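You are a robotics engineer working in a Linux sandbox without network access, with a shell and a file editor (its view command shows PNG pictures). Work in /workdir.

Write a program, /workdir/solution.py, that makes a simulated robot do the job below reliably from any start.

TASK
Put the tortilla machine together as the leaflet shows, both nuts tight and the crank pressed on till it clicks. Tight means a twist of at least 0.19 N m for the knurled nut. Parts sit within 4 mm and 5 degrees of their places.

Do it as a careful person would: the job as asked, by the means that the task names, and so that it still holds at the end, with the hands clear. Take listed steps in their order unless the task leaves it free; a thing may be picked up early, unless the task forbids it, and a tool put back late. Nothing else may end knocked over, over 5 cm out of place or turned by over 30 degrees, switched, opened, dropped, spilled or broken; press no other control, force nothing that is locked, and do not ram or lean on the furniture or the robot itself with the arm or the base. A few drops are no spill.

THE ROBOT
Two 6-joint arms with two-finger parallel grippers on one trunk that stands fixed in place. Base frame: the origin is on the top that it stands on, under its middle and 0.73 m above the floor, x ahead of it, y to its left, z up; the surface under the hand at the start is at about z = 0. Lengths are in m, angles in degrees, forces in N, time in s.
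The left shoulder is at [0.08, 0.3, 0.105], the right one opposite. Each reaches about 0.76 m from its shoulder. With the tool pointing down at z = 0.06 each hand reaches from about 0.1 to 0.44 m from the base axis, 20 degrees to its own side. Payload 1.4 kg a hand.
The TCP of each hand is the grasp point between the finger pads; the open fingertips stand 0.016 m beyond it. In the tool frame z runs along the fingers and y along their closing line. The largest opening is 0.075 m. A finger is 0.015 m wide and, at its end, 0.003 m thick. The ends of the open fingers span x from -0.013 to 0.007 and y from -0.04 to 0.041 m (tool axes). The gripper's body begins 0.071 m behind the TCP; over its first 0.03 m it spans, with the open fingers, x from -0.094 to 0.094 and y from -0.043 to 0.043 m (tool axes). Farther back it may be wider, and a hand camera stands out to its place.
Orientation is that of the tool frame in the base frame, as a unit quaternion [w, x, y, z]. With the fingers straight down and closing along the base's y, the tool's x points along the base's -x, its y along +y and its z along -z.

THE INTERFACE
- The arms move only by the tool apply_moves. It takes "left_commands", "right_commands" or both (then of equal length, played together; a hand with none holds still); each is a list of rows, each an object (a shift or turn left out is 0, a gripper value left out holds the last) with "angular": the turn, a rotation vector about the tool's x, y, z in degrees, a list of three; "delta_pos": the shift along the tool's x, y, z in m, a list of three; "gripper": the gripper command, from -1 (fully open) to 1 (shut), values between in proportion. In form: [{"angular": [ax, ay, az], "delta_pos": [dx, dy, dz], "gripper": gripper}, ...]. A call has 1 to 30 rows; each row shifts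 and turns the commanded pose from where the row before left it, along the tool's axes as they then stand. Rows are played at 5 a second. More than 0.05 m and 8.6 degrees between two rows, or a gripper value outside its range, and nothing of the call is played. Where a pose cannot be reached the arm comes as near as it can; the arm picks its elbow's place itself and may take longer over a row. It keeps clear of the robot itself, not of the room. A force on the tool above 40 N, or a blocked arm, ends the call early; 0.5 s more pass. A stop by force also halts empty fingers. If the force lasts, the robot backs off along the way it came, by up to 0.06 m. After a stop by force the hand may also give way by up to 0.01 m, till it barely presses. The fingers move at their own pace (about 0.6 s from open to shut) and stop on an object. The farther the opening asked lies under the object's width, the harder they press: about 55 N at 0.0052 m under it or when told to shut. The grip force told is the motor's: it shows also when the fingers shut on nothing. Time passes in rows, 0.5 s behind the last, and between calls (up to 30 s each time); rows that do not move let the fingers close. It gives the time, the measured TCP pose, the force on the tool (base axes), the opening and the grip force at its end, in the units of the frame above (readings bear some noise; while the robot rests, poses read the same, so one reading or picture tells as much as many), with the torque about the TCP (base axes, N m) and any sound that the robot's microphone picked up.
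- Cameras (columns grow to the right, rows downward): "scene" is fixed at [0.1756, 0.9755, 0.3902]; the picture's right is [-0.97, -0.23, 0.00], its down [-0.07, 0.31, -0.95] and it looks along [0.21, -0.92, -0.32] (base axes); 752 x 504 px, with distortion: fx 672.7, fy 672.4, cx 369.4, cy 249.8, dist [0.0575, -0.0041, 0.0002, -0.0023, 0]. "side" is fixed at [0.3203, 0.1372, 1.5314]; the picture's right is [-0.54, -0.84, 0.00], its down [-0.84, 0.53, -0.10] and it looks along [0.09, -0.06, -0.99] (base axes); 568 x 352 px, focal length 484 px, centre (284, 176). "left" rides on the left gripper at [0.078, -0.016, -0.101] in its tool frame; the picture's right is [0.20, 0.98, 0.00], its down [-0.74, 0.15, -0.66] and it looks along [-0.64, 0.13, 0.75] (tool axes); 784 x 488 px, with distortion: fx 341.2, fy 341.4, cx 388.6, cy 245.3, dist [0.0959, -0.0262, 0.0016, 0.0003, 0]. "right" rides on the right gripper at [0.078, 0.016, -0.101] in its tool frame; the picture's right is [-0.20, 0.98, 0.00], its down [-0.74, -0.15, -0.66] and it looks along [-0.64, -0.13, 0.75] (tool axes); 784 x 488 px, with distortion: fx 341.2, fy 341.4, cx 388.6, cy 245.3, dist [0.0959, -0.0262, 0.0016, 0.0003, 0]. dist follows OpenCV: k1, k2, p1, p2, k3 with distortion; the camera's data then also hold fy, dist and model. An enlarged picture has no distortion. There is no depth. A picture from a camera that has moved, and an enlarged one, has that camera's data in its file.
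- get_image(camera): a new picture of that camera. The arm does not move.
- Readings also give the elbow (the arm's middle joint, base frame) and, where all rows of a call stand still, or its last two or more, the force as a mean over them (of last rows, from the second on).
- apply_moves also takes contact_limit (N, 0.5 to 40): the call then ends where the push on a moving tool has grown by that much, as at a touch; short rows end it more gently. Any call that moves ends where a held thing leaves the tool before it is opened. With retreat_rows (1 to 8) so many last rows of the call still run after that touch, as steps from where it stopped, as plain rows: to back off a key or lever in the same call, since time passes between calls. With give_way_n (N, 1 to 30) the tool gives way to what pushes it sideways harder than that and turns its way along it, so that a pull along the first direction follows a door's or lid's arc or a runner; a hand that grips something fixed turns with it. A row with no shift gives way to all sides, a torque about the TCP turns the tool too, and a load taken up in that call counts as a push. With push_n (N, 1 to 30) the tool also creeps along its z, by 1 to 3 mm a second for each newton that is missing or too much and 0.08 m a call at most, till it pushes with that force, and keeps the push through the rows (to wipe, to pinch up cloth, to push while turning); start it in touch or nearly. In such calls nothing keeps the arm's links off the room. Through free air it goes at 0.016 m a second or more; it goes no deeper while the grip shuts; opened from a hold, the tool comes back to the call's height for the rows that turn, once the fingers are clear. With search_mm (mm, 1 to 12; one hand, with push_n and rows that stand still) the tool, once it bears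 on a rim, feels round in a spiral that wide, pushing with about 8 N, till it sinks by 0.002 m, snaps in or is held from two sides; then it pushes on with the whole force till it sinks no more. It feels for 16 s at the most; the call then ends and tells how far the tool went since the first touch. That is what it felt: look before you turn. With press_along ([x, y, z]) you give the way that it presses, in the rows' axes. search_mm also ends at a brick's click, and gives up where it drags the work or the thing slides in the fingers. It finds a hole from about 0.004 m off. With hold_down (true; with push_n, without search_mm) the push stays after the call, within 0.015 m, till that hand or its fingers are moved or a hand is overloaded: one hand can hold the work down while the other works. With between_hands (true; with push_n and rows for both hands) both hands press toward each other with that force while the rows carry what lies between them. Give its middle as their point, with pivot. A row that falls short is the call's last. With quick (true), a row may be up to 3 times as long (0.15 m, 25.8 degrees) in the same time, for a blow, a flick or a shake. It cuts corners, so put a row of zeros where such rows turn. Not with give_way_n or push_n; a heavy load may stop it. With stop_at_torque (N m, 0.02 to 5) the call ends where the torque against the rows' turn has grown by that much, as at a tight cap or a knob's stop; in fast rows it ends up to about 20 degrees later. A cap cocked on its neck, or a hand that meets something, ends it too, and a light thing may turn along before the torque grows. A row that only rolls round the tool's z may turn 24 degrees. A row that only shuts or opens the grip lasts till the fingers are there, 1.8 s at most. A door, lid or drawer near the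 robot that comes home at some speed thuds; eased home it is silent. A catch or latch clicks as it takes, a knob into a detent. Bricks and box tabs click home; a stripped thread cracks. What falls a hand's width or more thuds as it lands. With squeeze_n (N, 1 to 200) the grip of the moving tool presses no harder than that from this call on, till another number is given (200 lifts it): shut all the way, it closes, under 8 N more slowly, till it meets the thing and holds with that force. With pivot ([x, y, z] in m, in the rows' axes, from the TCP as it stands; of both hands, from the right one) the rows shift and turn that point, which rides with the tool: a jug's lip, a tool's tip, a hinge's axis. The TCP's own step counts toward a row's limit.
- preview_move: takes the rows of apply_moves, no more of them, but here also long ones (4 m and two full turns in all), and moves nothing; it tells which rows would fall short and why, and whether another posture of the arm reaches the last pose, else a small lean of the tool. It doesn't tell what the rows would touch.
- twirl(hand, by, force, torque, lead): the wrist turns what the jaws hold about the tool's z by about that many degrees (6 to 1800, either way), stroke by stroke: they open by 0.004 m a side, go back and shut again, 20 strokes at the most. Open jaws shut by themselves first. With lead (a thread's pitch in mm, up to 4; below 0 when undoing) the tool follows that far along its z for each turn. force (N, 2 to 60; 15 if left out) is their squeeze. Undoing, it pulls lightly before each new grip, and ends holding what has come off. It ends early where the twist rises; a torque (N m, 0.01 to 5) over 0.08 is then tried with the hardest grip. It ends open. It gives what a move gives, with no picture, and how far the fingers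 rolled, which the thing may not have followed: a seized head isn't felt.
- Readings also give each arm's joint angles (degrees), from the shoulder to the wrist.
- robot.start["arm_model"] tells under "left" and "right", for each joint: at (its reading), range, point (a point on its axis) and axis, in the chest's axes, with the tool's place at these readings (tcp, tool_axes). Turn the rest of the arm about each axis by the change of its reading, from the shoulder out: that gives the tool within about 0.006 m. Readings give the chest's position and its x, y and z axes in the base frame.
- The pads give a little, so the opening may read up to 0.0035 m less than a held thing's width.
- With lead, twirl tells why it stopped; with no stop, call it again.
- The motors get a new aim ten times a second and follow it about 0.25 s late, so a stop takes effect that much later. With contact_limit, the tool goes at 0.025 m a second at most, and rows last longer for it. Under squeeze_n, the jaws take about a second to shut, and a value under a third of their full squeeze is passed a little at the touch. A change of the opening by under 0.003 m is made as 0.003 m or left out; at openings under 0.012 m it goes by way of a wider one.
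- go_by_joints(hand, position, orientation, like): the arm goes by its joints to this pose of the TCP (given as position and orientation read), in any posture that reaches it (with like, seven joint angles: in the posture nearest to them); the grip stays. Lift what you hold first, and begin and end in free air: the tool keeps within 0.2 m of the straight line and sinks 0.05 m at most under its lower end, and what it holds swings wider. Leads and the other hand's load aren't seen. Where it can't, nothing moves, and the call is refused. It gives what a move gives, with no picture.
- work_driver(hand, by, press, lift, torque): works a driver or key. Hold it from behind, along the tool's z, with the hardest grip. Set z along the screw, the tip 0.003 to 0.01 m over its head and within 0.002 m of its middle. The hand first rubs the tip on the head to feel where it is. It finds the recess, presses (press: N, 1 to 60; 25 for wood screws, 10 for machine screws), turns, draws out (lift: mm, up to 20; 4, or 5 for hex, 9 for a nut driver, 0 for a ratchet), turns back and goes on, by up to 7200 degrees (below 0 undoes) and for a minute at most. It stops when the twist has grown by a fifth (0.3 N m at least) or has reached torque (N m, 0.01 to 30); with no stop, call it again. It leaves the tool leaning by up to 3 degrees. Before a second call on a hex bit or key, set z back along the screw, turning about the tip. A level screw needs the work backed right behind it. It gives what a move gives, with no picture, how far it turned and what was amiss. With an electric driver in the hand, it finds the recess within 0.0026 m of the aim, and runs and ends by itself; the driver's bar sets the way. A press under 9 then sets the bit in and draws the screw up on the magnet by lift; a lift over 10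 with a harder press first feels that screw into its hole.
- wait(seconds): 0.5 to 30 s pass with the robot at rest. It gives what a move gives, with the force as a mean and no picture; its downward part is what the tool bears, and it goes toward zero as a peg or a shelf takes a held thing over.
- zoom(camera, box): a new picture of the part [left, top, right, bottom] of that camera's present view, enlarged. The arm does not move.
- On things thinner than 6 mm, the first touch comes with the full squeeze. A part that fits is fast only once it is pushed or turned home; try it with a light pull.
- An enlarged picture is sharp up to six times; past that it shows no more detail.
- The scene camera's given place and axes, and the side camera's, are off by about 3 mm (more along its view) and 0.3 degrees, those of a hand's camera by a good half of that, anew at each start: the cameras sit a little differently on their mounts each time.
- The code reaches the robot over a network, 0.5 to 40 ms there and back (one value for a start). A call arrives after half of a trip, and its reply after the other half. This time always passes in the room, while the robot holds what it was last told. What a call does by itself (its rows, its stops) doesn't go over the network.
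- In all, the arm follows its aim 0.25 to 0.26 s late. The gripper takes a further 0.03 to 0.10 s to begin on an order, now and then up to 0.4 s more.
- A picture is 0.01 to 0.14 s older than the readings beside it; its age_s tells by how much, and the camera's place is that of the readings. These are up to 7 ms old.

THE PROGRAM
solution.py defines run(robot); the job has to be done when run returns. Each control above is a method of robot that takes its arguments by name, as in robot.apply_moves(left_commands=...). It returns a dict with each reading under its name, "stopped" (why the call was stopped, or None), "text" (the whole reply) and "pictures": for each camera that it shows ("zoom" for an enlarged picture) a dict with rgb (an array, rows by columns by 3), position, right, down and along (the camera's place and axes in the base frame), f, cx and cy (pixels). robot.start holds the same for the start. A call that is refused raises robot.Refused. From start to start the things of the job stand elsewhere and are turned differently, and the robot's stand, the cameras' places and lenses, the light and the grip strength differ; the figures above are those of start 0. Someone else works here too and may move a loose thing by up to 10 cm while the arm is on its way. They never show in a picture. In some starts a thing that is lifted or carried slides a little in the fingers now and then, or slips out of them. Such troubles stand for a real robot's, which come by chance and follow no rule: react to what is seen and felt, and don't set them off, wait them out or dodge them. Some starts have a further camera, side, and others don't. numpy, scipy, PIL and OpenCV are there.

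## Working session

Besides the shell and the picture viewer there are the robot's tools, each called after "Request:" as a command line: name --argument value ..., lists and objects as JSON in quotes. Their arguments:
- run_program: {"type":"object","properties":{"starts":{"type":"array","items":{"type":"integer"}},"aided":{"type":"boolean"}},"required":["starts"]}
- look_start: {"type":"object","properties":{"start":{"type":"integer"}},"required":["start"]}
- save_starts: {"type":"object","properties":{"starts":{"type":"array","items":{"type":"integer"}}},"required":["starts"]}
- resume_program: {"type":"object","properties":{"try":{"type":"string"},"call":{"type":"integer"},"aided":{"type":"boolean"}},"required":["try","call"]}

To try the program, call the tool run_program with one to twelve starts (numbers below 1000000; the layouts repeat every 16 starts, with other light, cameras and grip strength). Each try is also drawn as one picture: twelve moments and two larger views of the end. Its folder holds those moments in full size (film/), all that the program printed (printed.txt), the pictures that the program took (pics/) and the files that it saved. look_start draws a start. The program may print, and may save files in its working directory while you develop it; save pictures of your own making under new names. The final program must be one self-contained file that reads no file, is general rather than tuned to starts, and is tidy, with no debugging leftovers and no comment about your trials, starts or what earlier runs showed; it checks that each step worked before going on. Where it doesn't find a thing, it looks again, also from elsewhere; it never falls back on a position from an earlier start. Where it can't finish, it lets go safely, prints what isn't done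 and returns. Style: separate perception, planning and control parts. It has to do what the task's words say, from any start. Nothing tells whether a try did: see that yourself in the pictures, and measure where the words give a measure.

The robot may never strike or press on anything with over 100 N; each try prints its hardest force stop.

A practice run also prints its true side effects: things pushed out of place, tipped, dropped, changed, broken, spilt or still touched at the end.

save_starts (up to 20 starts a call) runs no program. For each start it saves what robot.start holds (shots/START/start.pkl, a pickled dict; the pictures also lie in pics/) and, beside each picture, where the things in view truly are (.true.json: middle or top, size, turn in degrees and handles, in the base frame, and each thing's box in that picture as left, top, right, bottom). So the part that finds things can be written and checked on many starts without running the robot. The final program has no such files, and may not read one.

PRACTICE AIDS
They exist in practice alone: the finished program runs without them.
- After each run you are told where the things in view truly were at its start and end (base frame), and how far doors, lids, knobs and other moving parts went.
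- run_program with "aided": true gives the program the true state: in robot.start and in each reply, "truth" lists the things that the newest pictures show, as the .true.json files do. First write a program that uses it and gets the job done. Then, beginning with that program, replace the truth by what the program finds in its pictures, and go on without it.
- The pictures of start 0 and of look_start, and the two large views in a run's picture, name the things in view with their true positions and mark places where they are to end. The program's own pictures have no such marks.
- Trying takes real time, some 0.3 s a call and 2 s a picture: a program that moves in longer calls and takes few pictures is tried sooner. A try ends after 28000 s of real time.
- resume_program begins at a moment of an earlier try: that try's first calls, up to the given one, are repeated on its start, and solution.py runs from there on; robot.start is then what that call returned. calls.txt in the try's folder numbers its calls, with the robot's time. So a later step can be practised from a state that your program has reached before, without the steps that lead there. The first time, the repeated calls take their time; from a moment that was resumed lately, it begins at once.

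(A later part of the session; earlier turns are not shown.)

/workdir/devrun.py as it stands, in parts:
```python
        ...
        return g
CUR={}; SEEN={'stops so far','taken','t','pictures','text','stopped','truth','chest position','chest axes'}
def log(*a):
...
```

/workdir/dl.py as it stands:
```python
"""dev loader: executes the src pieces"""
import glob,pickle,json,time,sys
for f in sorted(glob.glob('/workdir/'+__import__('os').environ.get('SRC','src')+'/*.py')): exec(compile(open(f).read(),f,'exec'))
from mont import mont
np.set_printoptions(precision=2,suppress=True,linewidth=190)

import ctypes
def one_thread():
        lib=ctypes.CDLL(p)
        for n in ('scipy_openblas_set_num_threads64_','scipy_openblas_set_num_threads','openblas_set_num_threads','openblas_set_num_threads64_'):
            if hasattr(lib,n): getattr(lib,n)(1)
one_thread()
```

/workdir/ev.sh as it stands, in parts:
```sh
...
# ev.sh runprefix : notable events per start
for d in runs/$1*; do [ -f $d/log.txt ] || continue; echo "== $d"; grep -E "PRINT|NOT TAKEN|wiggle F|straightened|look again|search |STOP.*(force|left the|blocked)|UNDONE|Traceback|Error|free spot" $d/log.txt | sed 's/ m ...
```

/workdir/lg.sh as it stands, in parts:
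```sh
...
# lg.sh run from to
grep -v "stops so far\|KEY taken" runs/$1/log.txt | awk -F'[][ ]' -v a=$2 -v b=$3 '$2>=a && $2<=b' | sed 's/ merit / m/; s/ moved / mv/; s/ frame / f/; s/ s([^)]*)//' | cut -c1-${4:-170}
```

```bash
cd /workdir && sed -i "s/SEEN={'stops so far',/SEEN={'head pan, tilt','stops so far',/" devrun.py
grep -v " stroke\|KEY\|checkpoint" runs/035_start125/log.txt | awk '/screwed/{p=1} p' | sed 's/ moved ([^)]*)//; s/ s([^)]*)//; s/; the commanded.*//' | cut -c1-130 | grep -v "wiggle\|STOP" | head -75
```

```text
[228 422s] screwed ['(-0.7 -69.3 86.9|-0.5 0.2 0.2)', '(0.2 68.4 86.5|-0.7 0.3 0.2)']
[228 422s]  misfit 0.40
[228 422s] DONE nut (-0.3 -67.9 113.7|-0.7 0.4 104.8)
[232 437s]  look l nut merit 0.84  at (164.2 275.7 8.7|0.2 -0.4 -4.3) fram 0.64/618
[234 438s]  look l nut merit 0.81  at (164.2 275.5 8.6|0.2 -0.4 -4.6) fram 0.69/376
[234 438s] approach nut left c0.6 rel0.0 w24.8 (0.0 0.1 20.7|-134.7 -109.1 -11.8) 
[238 445s]  fingers l 0.0 -> 23.4 F 54.9
[240 447s]  look l nut merit 0.71  at (163.9 274.0 31.8|-0.5 -0.4 -4.5) fram 0.67/390
[242 454s]  look l nut merit 0.68  at (1.8 69.9 136.6|0.2 -0.8 -179.9) bear 0.82/739
[247 461s]  look l nut merit 0.65  at (0.1 67.6 125.6|0.4 0.4 -180.0) bear 0.84/754
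[249 463s]  lower 7.0->-1.0: -1.4 [-1.  1. -0.]
[251 464s]  look l nut merit 0.75  at (-0.1 68.6 118.2|-0.2 -0.0 179.9) bear 0.83/781
[254 468s]  look l nut merit 0.82  at (-0.2 68.5 118.3|0.3 -0.4 179.8) bear 0.83/691
[256 470s]  look l nut merit 0.81  at (-0.1 68.5 118.7|0.7 -0.6 179.8) bear 0.85/733
[264 497s]  look l nut merit 0.82  at (-0.1 68.5 117.4|0.5 -0.5 179.8) bear 0.81/823
[271 524s]  look l nut merit 0.83  at (-0.1 68.6 115.9|0.6 -0.4 179.8) bear 0.81/816
[276 541s]  look l nut merit 0.81  at (-0.1 68.7 115.0|0.6 -0.4 179.8) bear 0.82/825
[279 549s]  look l nut merit 0.82  at (-0.1 68.7 114.4|0.6 -0.4 179.8) bear 0.82/817
[282 559s]  look l nut merit 0.81  at (-0.0 68.8 114.0|0.6 -0.5 179.9) bear 0.83/817
[285 567s]  look l nut merit 0.82  at (-0.0 68.8 113.5|-0.5 0.5 -179.9) bear 0.82/820
[288 576s]  look l nut merit 0.78  at (-0.0 68.9 112.9|-0.5 0.6 -179.8) bear 0.83/807
[294 589s]  look l bearing bar merit 0.84  at (0.5 68.7 86.4|-0.1 0.1 0.1) blue 0.85/388
[296 592s]  look l bearing bar merit 0.81  at (0.4 68.6 86.5|-0.1 0.1 -0.0) blue 0.83/1106
[298 596s]  look l bearing bar merit 0.85  at (0.6 68.5 86.6|-0.0 0.1 -0.1) nut 0.88/285
[298 596s] screwed ['(-0.7 -69.1 86.8|-0.4 0.2 -0.0)', '(0.6 68.5 86.6|-0.0 0.1 -0.1)']
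[298 596s]  misfit 0.89
[300 598s]  look l nut merit 0.87  at (-0.1 68.0 113.5|-0.5 0.8 -179.4) fram 0.64/1415
[306 618s] slackened
[306 618s] straighten from (0.5 68.5 86.7|0.0 0.1 -0.1) to -0.7
[308 622s]  look l bearing bar merit 0.75  at (0.5 68.5 86.6|0.1 0.1 -0.2) blue 0.84/936
[310 624s]  look l bearing bar merit 0.74  at (0.4 68.6 86.6|0.2 0.1 -0.1) blue 0.71/1059
[310 624s] approach bearing bar left c5.3 rel0.0 w18.0 (-41.5 0.0 32.0|0.0 160.0 0.0) 
[312 626s]  look l bearing bar merit 0.78  at (0.4 68.6 86.6|0.1 0.2 -0.0) fram 0.68/1171
[316 633s]  fingers l 0.0 -> 17.2 F 54.7
[319 636s]  look l bearing bar merit 0.77  at (0.6 68.1 86.1|0.0 0.0 0.3) blue 0.82/984
[319 636s] straightened (0.6 68.1 86.1|0.0 0.0 0.3)
[321 640s]  look l nut merit 0.77  at (-0.1 68.1 114.3|-0.5 0.7 -179.2) bear 0.85/732
[325 650s]  look l nut merit 0.80  at (-0.1 68.1 113.6|-0.5 0.7 -179.2) bear 0.83/784
[328 660s]  look l nut merit 0.76  at (-0.1 68.1 113.0|-0.5 0.7 -179.2) bear 0.83/787
[331 664s]  look l nut merit 0.78  at (-0.1 68.1 112.9|-0.5 0.7 -179.3) bear 0.84/782
[335 669s]  look l bearing bar merit 0.86  at (0.5 68.5 86.3|0.1 -0.0 0.7) blue 0.90/382
[337 672s]  look l bearing bar merit 0.81  at (0.5 68.3 86.3|0.0 -0.0 0.7) blue 0.82/906
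[339 676s]  look l bearing bar merit 0.83  at (0.5 68.3 86.4|0.1 -0.0 0.7) fram 0.61/1426
[339 676s] screwed ['(-0.8 -69.0 86.5|-0.2 0.3 -0.2)', '(0.5 68.3 86.4|0.1 -0.0 0.7)']
[339 676s]  misfit 1.17
[341 677s]  look l nut merit 0.89  at (-0.1 68.0 113.4|-0.6 1.0 -179.6) fram 0.64/1437
[347 697s] slackened
[347 697s] straighten from (0.4 68.3 86.5|0.1 0.0 0.7) to -1.5
[349 701s]  look l bearing bar merit 0.74  at (0.4 68.3 86.5|0.1 0.0 0.7) blue 0.85/917
[351 703s]  look l bearing bar merit 0.75  at (0.4 68.4 86.5|0.1 0.0 0.7) blue 0.83/1026
[351 703s] approach bearing bar left c5.1 rel0.0 w18.0 (-41.5 0.0 32.0|0.0 160.0 0.0) 
[353 705s]  look l bearing bar merit 0.80  at (0.4 68.4 86.5|0.1 0.1 0.8) blue 0.83/1070
[357 712s]  fingers l 0.0 -> 17.2 F 55.2
[360 715s]  look l bearing bar merit 0.77  at (0.6 67.7 86.1|-0.0 0.0 0.8) blue 0.83/957
[360 715s] straightened (0.6 67.7 86.1|-0.0 0.0 0.8)
[362 719s]  look l nut merit 0.76  at (-0.1 68.0 114.2|-0.6 0.9 -179.7) bear 0.86/721
[366 729s]  look l nut merit 0.78  at (-0.1 68.1 113.5|-0.6 0.8 -179.7) bear 0.84/789
[372 741s]  look l bearing bar merit 0.86  at (0.5 68.2 86.2|0.0 -0.0 1.1) blue 0.89/371
[374 745s]  look l bearing bar merit 0.85  at (0.5 67.8 86.3|-0.2 0.0 1.1) blue 0.81/1003
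[376 748s]  look l bearing bar merit 0.82  at (0.6 67.8 86.3|-0.1 0.0 1.1) fram 0.61/1445
[376 748s] screwed ['(-0.9 -68.9 86.3|-0.1 0.3 -0.2)', '(0.6 67.8 86.3|-0.1 0.0 1.1)']
[376 748s]  misfit 1.29
[376 748s] DONE nut (-0.1 68.0 113.2|-0.6 0.9 -179.5)
[379 758s]  look l gear guard merit 0.82  at (140.5 353.6 9.2|0.1 0.4 90.1) -
[381 760s]  look l gear guard merit 0.80  at (140.5 353.7 9.3|0.2 0.3 90.1) -
[381 760s] approach gear guard left c1.5 rel12.0 w12.0 (-38.8 -4.0 100.9|0.0 170.0 0.0) 
[385 766s]  fingers l 0.0 -> 11.7 F 55.0
[387 768s]  look l gear guard merit 0.84  at (139.7 354.3 38.4|0.6 0.1 90.6) -
[389 773s]  look l gear guard merit 0.84  at (1.3 94.9 63.2|0.2 -0.7 0.2) blue 0.79/1047
[394 780s]  look l gear guard merit 0.83  at (-2.0 94.2 52.6|-0.1 -0.0 -0.1) blue 0.81/1027
[397 784s]  look l gear guard merit 0.79  at (-0.6 93.5 53.6|-0.0 -0.3 -0.3) blue 0.82/1036
[399 787s]  look l gear guard merit 0.84  at (-0.2 94.6 53.1|-0.1 -0.2 0.1) blue 0.82/1055
[406 794s]  lower 41.5->11.0: 12.9 [1. 0. 0.]
[408 795s]  look l gear guard merit 0.78  at (-0.7 95.1 25.0|-0.3 -0.1 0.1) blue 0.78/934
[411 798s]  look l gear guard merit 0.82  at (-1.6 95.4 13.4|1.9 0.4 0.4) blue 0.78/919
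```

```bash
cd /workdir && grep -v " stroke\|KEY\|checkpoint" runs/035_start125/log.txt | awk '/DONE gear/{p=1} p' | sed 's/ moved ([^)]*)//; s/ s([^)]*)//; s/; the commanded.*//' | cut -c1-110 | grep -v "STOP\|look . nut\|look . bearing\|fingers" | awk '/wiggle/{printf "w%s ",substr($4,1,1); next} /lower/{printf "L%s ",$5; next} /look r hopper|look l hopper/{n++; if(n>12) next} {print}' | head -70
```

```text
[411 798s] DONE gear guard (-1.6 95.4 13.4|1.9 0.4 0.4)
[415 811s]  look r hopper merit 0.76  at (158.7 -244.6 11.1|-1.1 0.2 -3.2) fram 0.65/1488
[417 813s]  look r hopper merit 0.79  at (158.6 -243.3 10.9|-1.2 0.1 -3.1) fram 0.62/1186
[417 813s] approach hopper right c1.3 rel0.0 w3.0 (-35.4 13.9 49.4|-116.4 116.4 20.5) 
[423 822s]  look r hopper merit 0.75  at (157.8 -242.5 40.0|-1.0 0.3 -2.7) fram 0.65/1441
[425 828s]  look r hopper merit 0.76  at (3.9 4.2 125.9|0.6 -0.5 -0.3) fram 0.64/366
[431 836s]  look r hopper merit 0.74  at (0.0 1.0 116.2|0.2 -0.0 -0.2) fram 0.72/431
[434 840s]  look r hopper merit 0.75  at (0.1 0.2 115.2|0.1 -0.0 -0.5) fram 0.66/501
L5.9 wF [442 856s]  look r hopper merit 0.77  at (0.3 0.4 110.0|0.0 -0.6 0.3) fram 0.69/498
[444 862s]  lookout True [ 10.   8.  81.  84.  75. -30.]
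[447 866s]  look r hopper merit 0.76  at (1.0 0.4 117.9|0.2 -0.1 -0.2) fram 0.67/470
[448 866s]  look l hopper merit 0.64  at (0.7 0.6 118.9|-0.2 0.1 -0.7) fram 0.61/1035
[451 871s]  look r hopper merit 0.74  at (0.5 0.4 114.2|0.1 0.0 -0.2) fram 0.73/435
[452 871s]  look l hopper merit 0.65  at (0.1 0.9 114.9|-0.1 0.2 -0.4) gear 0.81/628
[455 876s]  look r hopper merit 0.76  at (0.6 0.3 116.8|0.4 -0.2 -0.2) fram 0.63/526
L5.9 wF L6.7 wF L6.2 wF [499 944s] PRINT hopper: the hopper does not go in
[499 944s] FAILED hopper 
L4.7 wF [522 984s]  lookout True [ 10.   8.  81.  84.  75. -30.]
L6.3 wF L6.3 wF L4.3 wF [579 1068s] PRINT hopper: the hopper does not go in
[579 1068s] FAILED hopper 
L0.4 [609 1117s] screwed ['(-0.9 -69.2 86.4|-0.2 0.3 0.0)', '(0.3 68.6 85.9|-0.5 -0.1 1.3)']
[609 1117s]  misfit 0.32
[609 1117s] DONE nut (-0.2 -67.9 113.3|-0.1 0.6 105.3)
[623 1145s] screwed ['(-0.8 -69.0 86.3|-0.2 0.3 -0.1)', '(0.5 68.4 85.9|-0.5 -0.1 1.0)']
[623 1145s]  misfit 1.58
[631 1166s] slackened
[631 1166s] straighten from (0.5 68.5 85.9|-0.5 -0.1 0.9) to -0.7
[631 1166s] approach: no grasp
[631 1166s] straightened (0.5 68.5 85.9|-0.5 -0.1 0.9)
[648 1206s] screwed ['(-0.8 -69.0 86.3|-0.2 0.2 -0.2)', '(0.6 68.4 86.0|-0.4 -0.1 1.0)']
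[648 1206s]  misfit 1.60
[656 1227s] slackened
[656 1227s] straighten from (0.6 68.6 85.9|-0.5 -0.1 1.0) to -1.5
[656 1227s] approach: no grasp
[656 1227s] straightened (0.6 68.6 85.9|-0.5 -0.1 1.0)
[676 1269s] screwed ['(-0.8 -69.0 86.2|-0.2 0.2 -0.2)', '(0.5 68.4 86.1|-0.4 -0.1 1.0)']
[676 1269s]  misfit 1.53
[676 1269s] DONE nut (0.0 68.7 112.6|-0.7 0.6 -178.9)
[680 1275s] approach hopper left c0.4 rel0.0 w3.0 (-35.4 4.1 49.4|116.4 116.4 -20.5) 
L4.2 wF [708 1322s]  lookout True [30. -2. 95. 68. 75. 30.]
L6.2 wF L4.8 wF L5.8 wF [762 1400s] PRINT hopper: the hopper does not go in
[762 1400s] FAILED hopper 
L6.3 wT L3.4 wF [781 1432s]  lookout True [30. -2. 95. 68. 74. 30.]
L6.0 wF L6.0 wF L4.3 wF [838 1514s] PRINT hopper: the hopper does not go in
[838 1514s] FAILED hopper 
[844 1528s]  lookout True [-20. -19. 110.  85.  75. -60.]
L2.8 [872 1570s] screwed ['(-0.8 -69.2 86.4|-0.2 0.2 0.1)', '(0.6 68.7 85.8|-0.3 -0.0 0.9)']
[872 1570s]  misfit 0.36
[872 1570s] DONE nut (-0.1 -67.9 113.3|0.2 0.7 105.3)
[886 1597s] screwed ['(-0.8 -69.1 86.3|-0.2 0.2 -0.1)', '(0.5 68.4 85.8|-0.4 -0.0 0.9)']
[886 1597s]  misfit 1.54
[894 1618s] slackened
[894 1618s] straighten from (0.5 68.6 85.8|-0.4 -0.0 1.0) to -0.7
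[894 1618s] approach: no grasp
[894 1618s] straightened (0.5 68.6 85.8|-0.4 -0.0 1.0)
[911 1658s] screwed ['(-0.8 -69.0 86.3|-0.2 0.2 -0.1)', '(0.6 68.4 85.9|-0.4 0.0 1.0)']
[911 1658s]  misfit 1.57
[919 1680s] slackened
[919 1680s] straighten from (0.6 68.5 85.9|-0.4 0.0 1.0) to -1.5
[919 1680s] approach: no grasp
[919 1680s] straightened (0.6 68.5 85.9|-0.4 0.0 1.0)
[940 1727s] screwed ['(-0.8 -69.0 86.3|-0.2 0.2 -0.2)', '(0.5 68.4 86.0|-0.3 0.0 1.0)']
[940 1727s]  misfit 1.55
[940 1727s] DONE nut (0.1 68.7 112.5|-0.3 0.4 -179.0)
[944 1733s] approach hopper left c0.5 rel0.0 w3.0 (35.4 4.1 49.4|116.4 116.4 -20.5) 
L5.5 wF [971 1778s]  lookout True [30. -2. 95. 68. 75. 30.]
L5.9 wF L5.9 wF L6.2 wF [1015 1848s] PRINT hopper: the hopper does not go in
[1015 1848s] FAILED hopper 
[1021 1860s]  lookout True [30. -2. 95. 68. 75. 30.]
L5.3 wF L6.0 [1051 1901s] Traceback (most recent call last):
```

```bash
cd /workdir && grep -v " stroke\|KEY\|checkpoint" runs/035_start803/log.txt | awk '/DONE lid/{p=1} p' | sed 's/ moved ([^)]*)//; s/ s([^)]*)//; s/; the commanded.*//; s/(the readings.*//' | cut -c1-140 | head -60
```

```text
[557 1022s] DONE lid (0.3 -0.0 148.2|0.4 1.6 -178.9)
[560 1028s]  look r slide merit 0.74  at (-11.2 -260.8 14.7|0.1 -3.9 2.8) -
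[562 1030s]  look r slide merit 0.74  at (-11.3 -260.4 14.0|0.0 -4.2 2.7) -
[564 1032s]  look r slide merit 0.69  at (-11.6 -260.6 13.9|-0.0 -4.1 2.6) -
[564 1032s] approach slide right c0.0 rel0.0 w5.8 (-59.0 -2.0 28.5|-127.3 127.3 0.0) 
[568 1038s] STOP apply_moves stopped in row 2 (right hand): the force on the tool passed its limit at 45 N 
[568 1038s] PRINT slide: the right hand was stopped (stopped in row 2 (right hand): the force on the tool passed its limit at 45 N 
[568 1038s] FAILED slide 
[570 1039s]  look r slide merit 0.73  at (-11.7 -260.7 14.3|-0.0 -4.1 2.6) -
[572 1040s]  look r slide merit 0.69  at (-10.4 -260.6 10.5|-0.6 -6.1 2.3) -
[572 1040s] approach slide right c0.0 rel0.0 w5.8 (-59.0 -2.0 28.5|-127.3 127.3 0.0) 
[576 1046s] STOP apply_moves stopped in row 3 (right hand): the force on the tool passed its limit at 43 N 
[576 1046s] PRINT slide: the right hand was stopped (stopped in row 3 (right hand): the force on the tool passed its limit at 43 N 
[576 1046s] FAILED slide 
[578 1047s]  look r slide merit 0.72  at (-10.5 -260.4 10.5|-0.5 -6.4 2.4) -
[580 1049s]  look r slide merit 0.70  at (-10.3 -260.5 10.3|-0.5 -6.6 2.3) -
[580 1049s] approach slide right c0.0 rel0.0 w5.8 (-59.0 -2.0 28.5|-127.3 127.3 0.0) 
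[584 1054s] STOP apply_moves stopped in row 2 (right hand): the force on the tool passed its limit at 42 N 
[584 1054s] PRINT slide: the right hand was stopped (stopped in row 2 (right hand): the force on the tool passed its limit at 42 N 
[584 1054s] FAILED slide 
[586 1056s]  look r slide merit 0.71  at (-11.0 -261.3 10.5|-0.2 -7.7 2.4) -
[588 1057s]  look r slide merit 0.70  at (-10.7 -261.8 9.9|-0.4 -7.4 2.3) -
[588 1057s] approach slide right c0.0 rel0.0 w5.8 (-59.0 -2.0 28.5|-127.3 127.3 0.0) 
[592 1063s] STOP apply_moves stopped in row 4 (right hand): the force on the tool passed its limit at 41 N 
[592 1063s] PRINT slide: the right hand was stopped (stopped in row 4 (right hand): the force on the tool passed its limit at 41 N 
[592 1063s] FAILED slide 
[594 1065s]  look r slide merit 0.62  at (12.2 -266.3 11.4|0.1 -8.5 1.8) -
[596 1067s]  look r slide merit 0.69  at (12.3 -269.0 16.1|-0.4 -6.0 1.4) -
[598 1068s]  look r slide merit 0.68  at (12.5 -269.1 16.2|-0.5 -6.1 1.4) -
[600 1070s]  look r slide merit 0.66  at (12.6 -269.2 16.1|-0.5 -5.8 1.4) -
[600 1070s] approach slide right c0.0 rel0.0 w5.8 (-59.0 -2.0 28.5|-127.3 127.3 0.0) 
[605 1078s]  fingers r 0.0 -> 0.0 F 44.9
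[607 1081s] PRINT slide: the slide is not where it was
[607 1081s] FAILED slide 
[607 1081s] search [ 336. -184.   16.] ['slide']
[613 1093s] searched; missing []
[615 1099s]  look r slide merit 0.81  at (46.4 -268.7 11.8|-0.9 -0.2 1.4) -
[617 1101s]  look r slide merit 0.82  at (47.1 -269.7 11.3|-0.5 -0.2 1.2) -
[617 1101s] approach slide right c0.0 rel0.0 w5.8 (-59.0 -2.0 28.5|-127.3 127.3 0.0) 
[621 1107s]  fingers r 0.0 -> 5.4 F 59.0
[623 1109s]  look r slide merit 0.80  at (45.0 -269.7 37.7|-0.8 -0.3 1.4) -
[625 1116s]  look r slide merit 0.76  at (-130.6 -0.2 14.7|-0.1 0.6 -0.6) fram 0.71/853
[628 1118s]  look r slide merit 0.73  at (-117.6 -0.0 20.1|-0.4 0.2 -0.3) fram 0.72/1037
[642 1132s]  lower 68.0->-1.0: 1.9 [-3. -3. -1.]
[644 1133s]  look r slide merit 0.74  at (-51.8 -0.2 12.1|0.4 0.6 0.6) fram 0.78/1109
[647 1136s]  look r slide merit 0.72  at (-52.1 -0.2 12.7|0.7 0.5 1.1) hopp 0.82/1573
[650 1151s]  look l slide merit 0.70  at (-51.4 -0.5 12.8|0.4 -0.2 1.2) hopp 0.68/1780
[652 1152s]  look l slide merit 0.69  at (-49.7 2.9 12.9|0.5 -0.6 2.0) hopp 0.65/1541
[652 1152s] approach slide left c2.7 rel0.0 w0.0 (-72.8 -0.6 28.3|112.6 99.4 24.5) 
[669 1172s]  look l slide merit 0.65  at (-3.7 -0.9 12.0|-0.0 -0.1 0.8) hopp 0.61/1947
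[669 1172s] DONE slide (-3.7 -0.9 12.0|-0.0 -0.1 0.8)
[673 1184s]  look r crank merit 0.03 NOT TAKEN at (-21.7 -385.4 16.1|-0.9 -0.2 2.8) -
[673 1184s] PRINT crank: the crank is not where it was
[673 1184s] FAILED crank 
[673 1184s] search [ 301. -301.   17.] ['crank']
[679 1193s] searched; missing []
[681 1199s]  look r crank merit 0.80  at (14.0 -393.3 16.1|-0.2 -1.0 0.9) -
[683 1201s]  look r crank merit 0.68  at (13.9 -393.3 16.2|-0.4 -0.8 1.0) -
[683 1201s] approach crank right c2.5 rel0.0 w4.8 (19.5 -22.8 10.0|0.0 180.0 0.0) 
[687 1207s]  fingers r 0.0 -> 4.1 F 59.3
```

```bash
cd /workdir && grep survey runs/035_start803/log.txt | head -1 | cut -c1-400; python - <<'E'
import cv2,numpy as np
t=[]
for n in (560,564,570,588,594,617):
    im=cv2.imread('runs/035_start803/ov/%04d.jpg'%n); im=cv2.resize(im,(784,488)); cv2.putText(im,str(n),(5,20),0,0.7,(0,0,255),2); t.append(im)
cv2.imwrite('v/a.jpg',np.vstack([np.hstack(t[i:i+2]) for i in (0,2,4)]),[1,88])
E
for d in runs/02[679]_start* runs/033_start* runs/035_start*; do [ -f $d/log.txt ] || continue; echo -n "${d#runs/}: "; awk '/misfit/{printf "m%s ",$4} /straighten from/{printf "S "} /DONE nut/{printf "| "} /DONE gear/{h=1} h&&/ lower /{printf "L%s ",$5} h&&/wiggle/{printf "w%s ",substr($4,1,1)} /DONE hopper/{h=0; printf "ok"} END{print ""}' $d/log.txt | cut -c1-120; done | grep " m"
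```

```text
[38 49s] survey frame [ 3  2 -1] 1; whit [6 2 1] 1; blue [6 3 1] 1; bar [6 2 0] 1; bar [5 2 0] 1; guard [7 1 0] 0; hopper [ 0 -3 -1] 1; lid [-9 -2  0] 2; slide [-4  9  7] 1; nut [ 5  2 -2] 0; nut [ 5  3 -1] 1; crank [-2 -2 -1] 1; board [-3 -2  0] 1; board [6 2 0] 1 rack [-12.  -6.]
026_start32: m0.32 | m0.85 S m0.46 | L7.8 wT L1.5 ok
026_start35: m0.24 | m0.42 | L1.2 ok
026_start36: m0.46 | m0.90 S m0.73 | L0.4 ok
026_start43: m0.11 | m0.65 | L0.7 ok
027_start46: m0.29 | m0.97 S m0.88 S m1.16 | 
027_start49: m0.50 | m0.42 | L1.3 ok
027_start53: m0.33 | m0.38 | L1.1 ok
027_start55: m0.57 | m0.78 S m0.61 | L14.1 wT L-2.0 ok
027_start58: m0.41 | m0.74 | L1.4 ok
027_start63: m0.54 | m0.39 | 
029_start66: m0.35 | 
029_start68: m0.47 | m0.22 | L0.9 ok
029_start70: m0.22 | m0.43 | L2.0 ok
029_start73: m0.14 | m0.32 | L1.2 ok
029_start76: m0.20 | m0.46 | L1.4 ok
029_start78: m0.18 | m0.95 S m1.32 S m0.95 | L0.6 ok
033_start109: m0.25 | m0.50 | L0.5 ok
033_start110: m0.26 | m0.11 | L0.8 ok
033_start111: m0.29 | m0.68 | L1.6 ok
033_start112: m0.19 | m0.35 | L1.9 ok
033_start113: m0.57 | m0.87 S m0.69 S m0.78 | L0.7 ok
033_start114: m0.34 | m0.08 | L0.6 ok
033_start115: m0.30 | m0.85 S m0.97 S m0.72 | L1.4 ok
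033_start116: m0.16 | m0.67 | L7.1 wT L2.0 ok
033_start117: m0.36 | m0.29 | L0.5 ok
035_start125: m0.40 | m0.89 S m1.17 S m1.29 | L5.9 wF L5.9 wF L6.7 wF L6.2 wF L4.7 wF L6.3 wF L6.3 wF L4.3 wF L0.4 m0.32 | m1.58 S m1.
035_start800: m0.33 | m0.61 | L0.6 ok
035_start801: m0.48 | m0.86 S m0.53 | L2.0 wF ok
035_start802: m0.47 | m0.66 | L0.1 ok
035_start803: m0.36 | m0.95 S m1.07 S m0.98 | L0.4 ok
035_start804: m0.37 | m0.44 | L5.9 wT L0.4 ok
035_start805: m0.57 | m0.96 S m1.04 S m1.06 | L6.2 wT L0.6 ok
035_start811: m0.39 | m0.29 | L0.5 ok
035_start815: m0.26 | m0.42 | L0.4 ok
```

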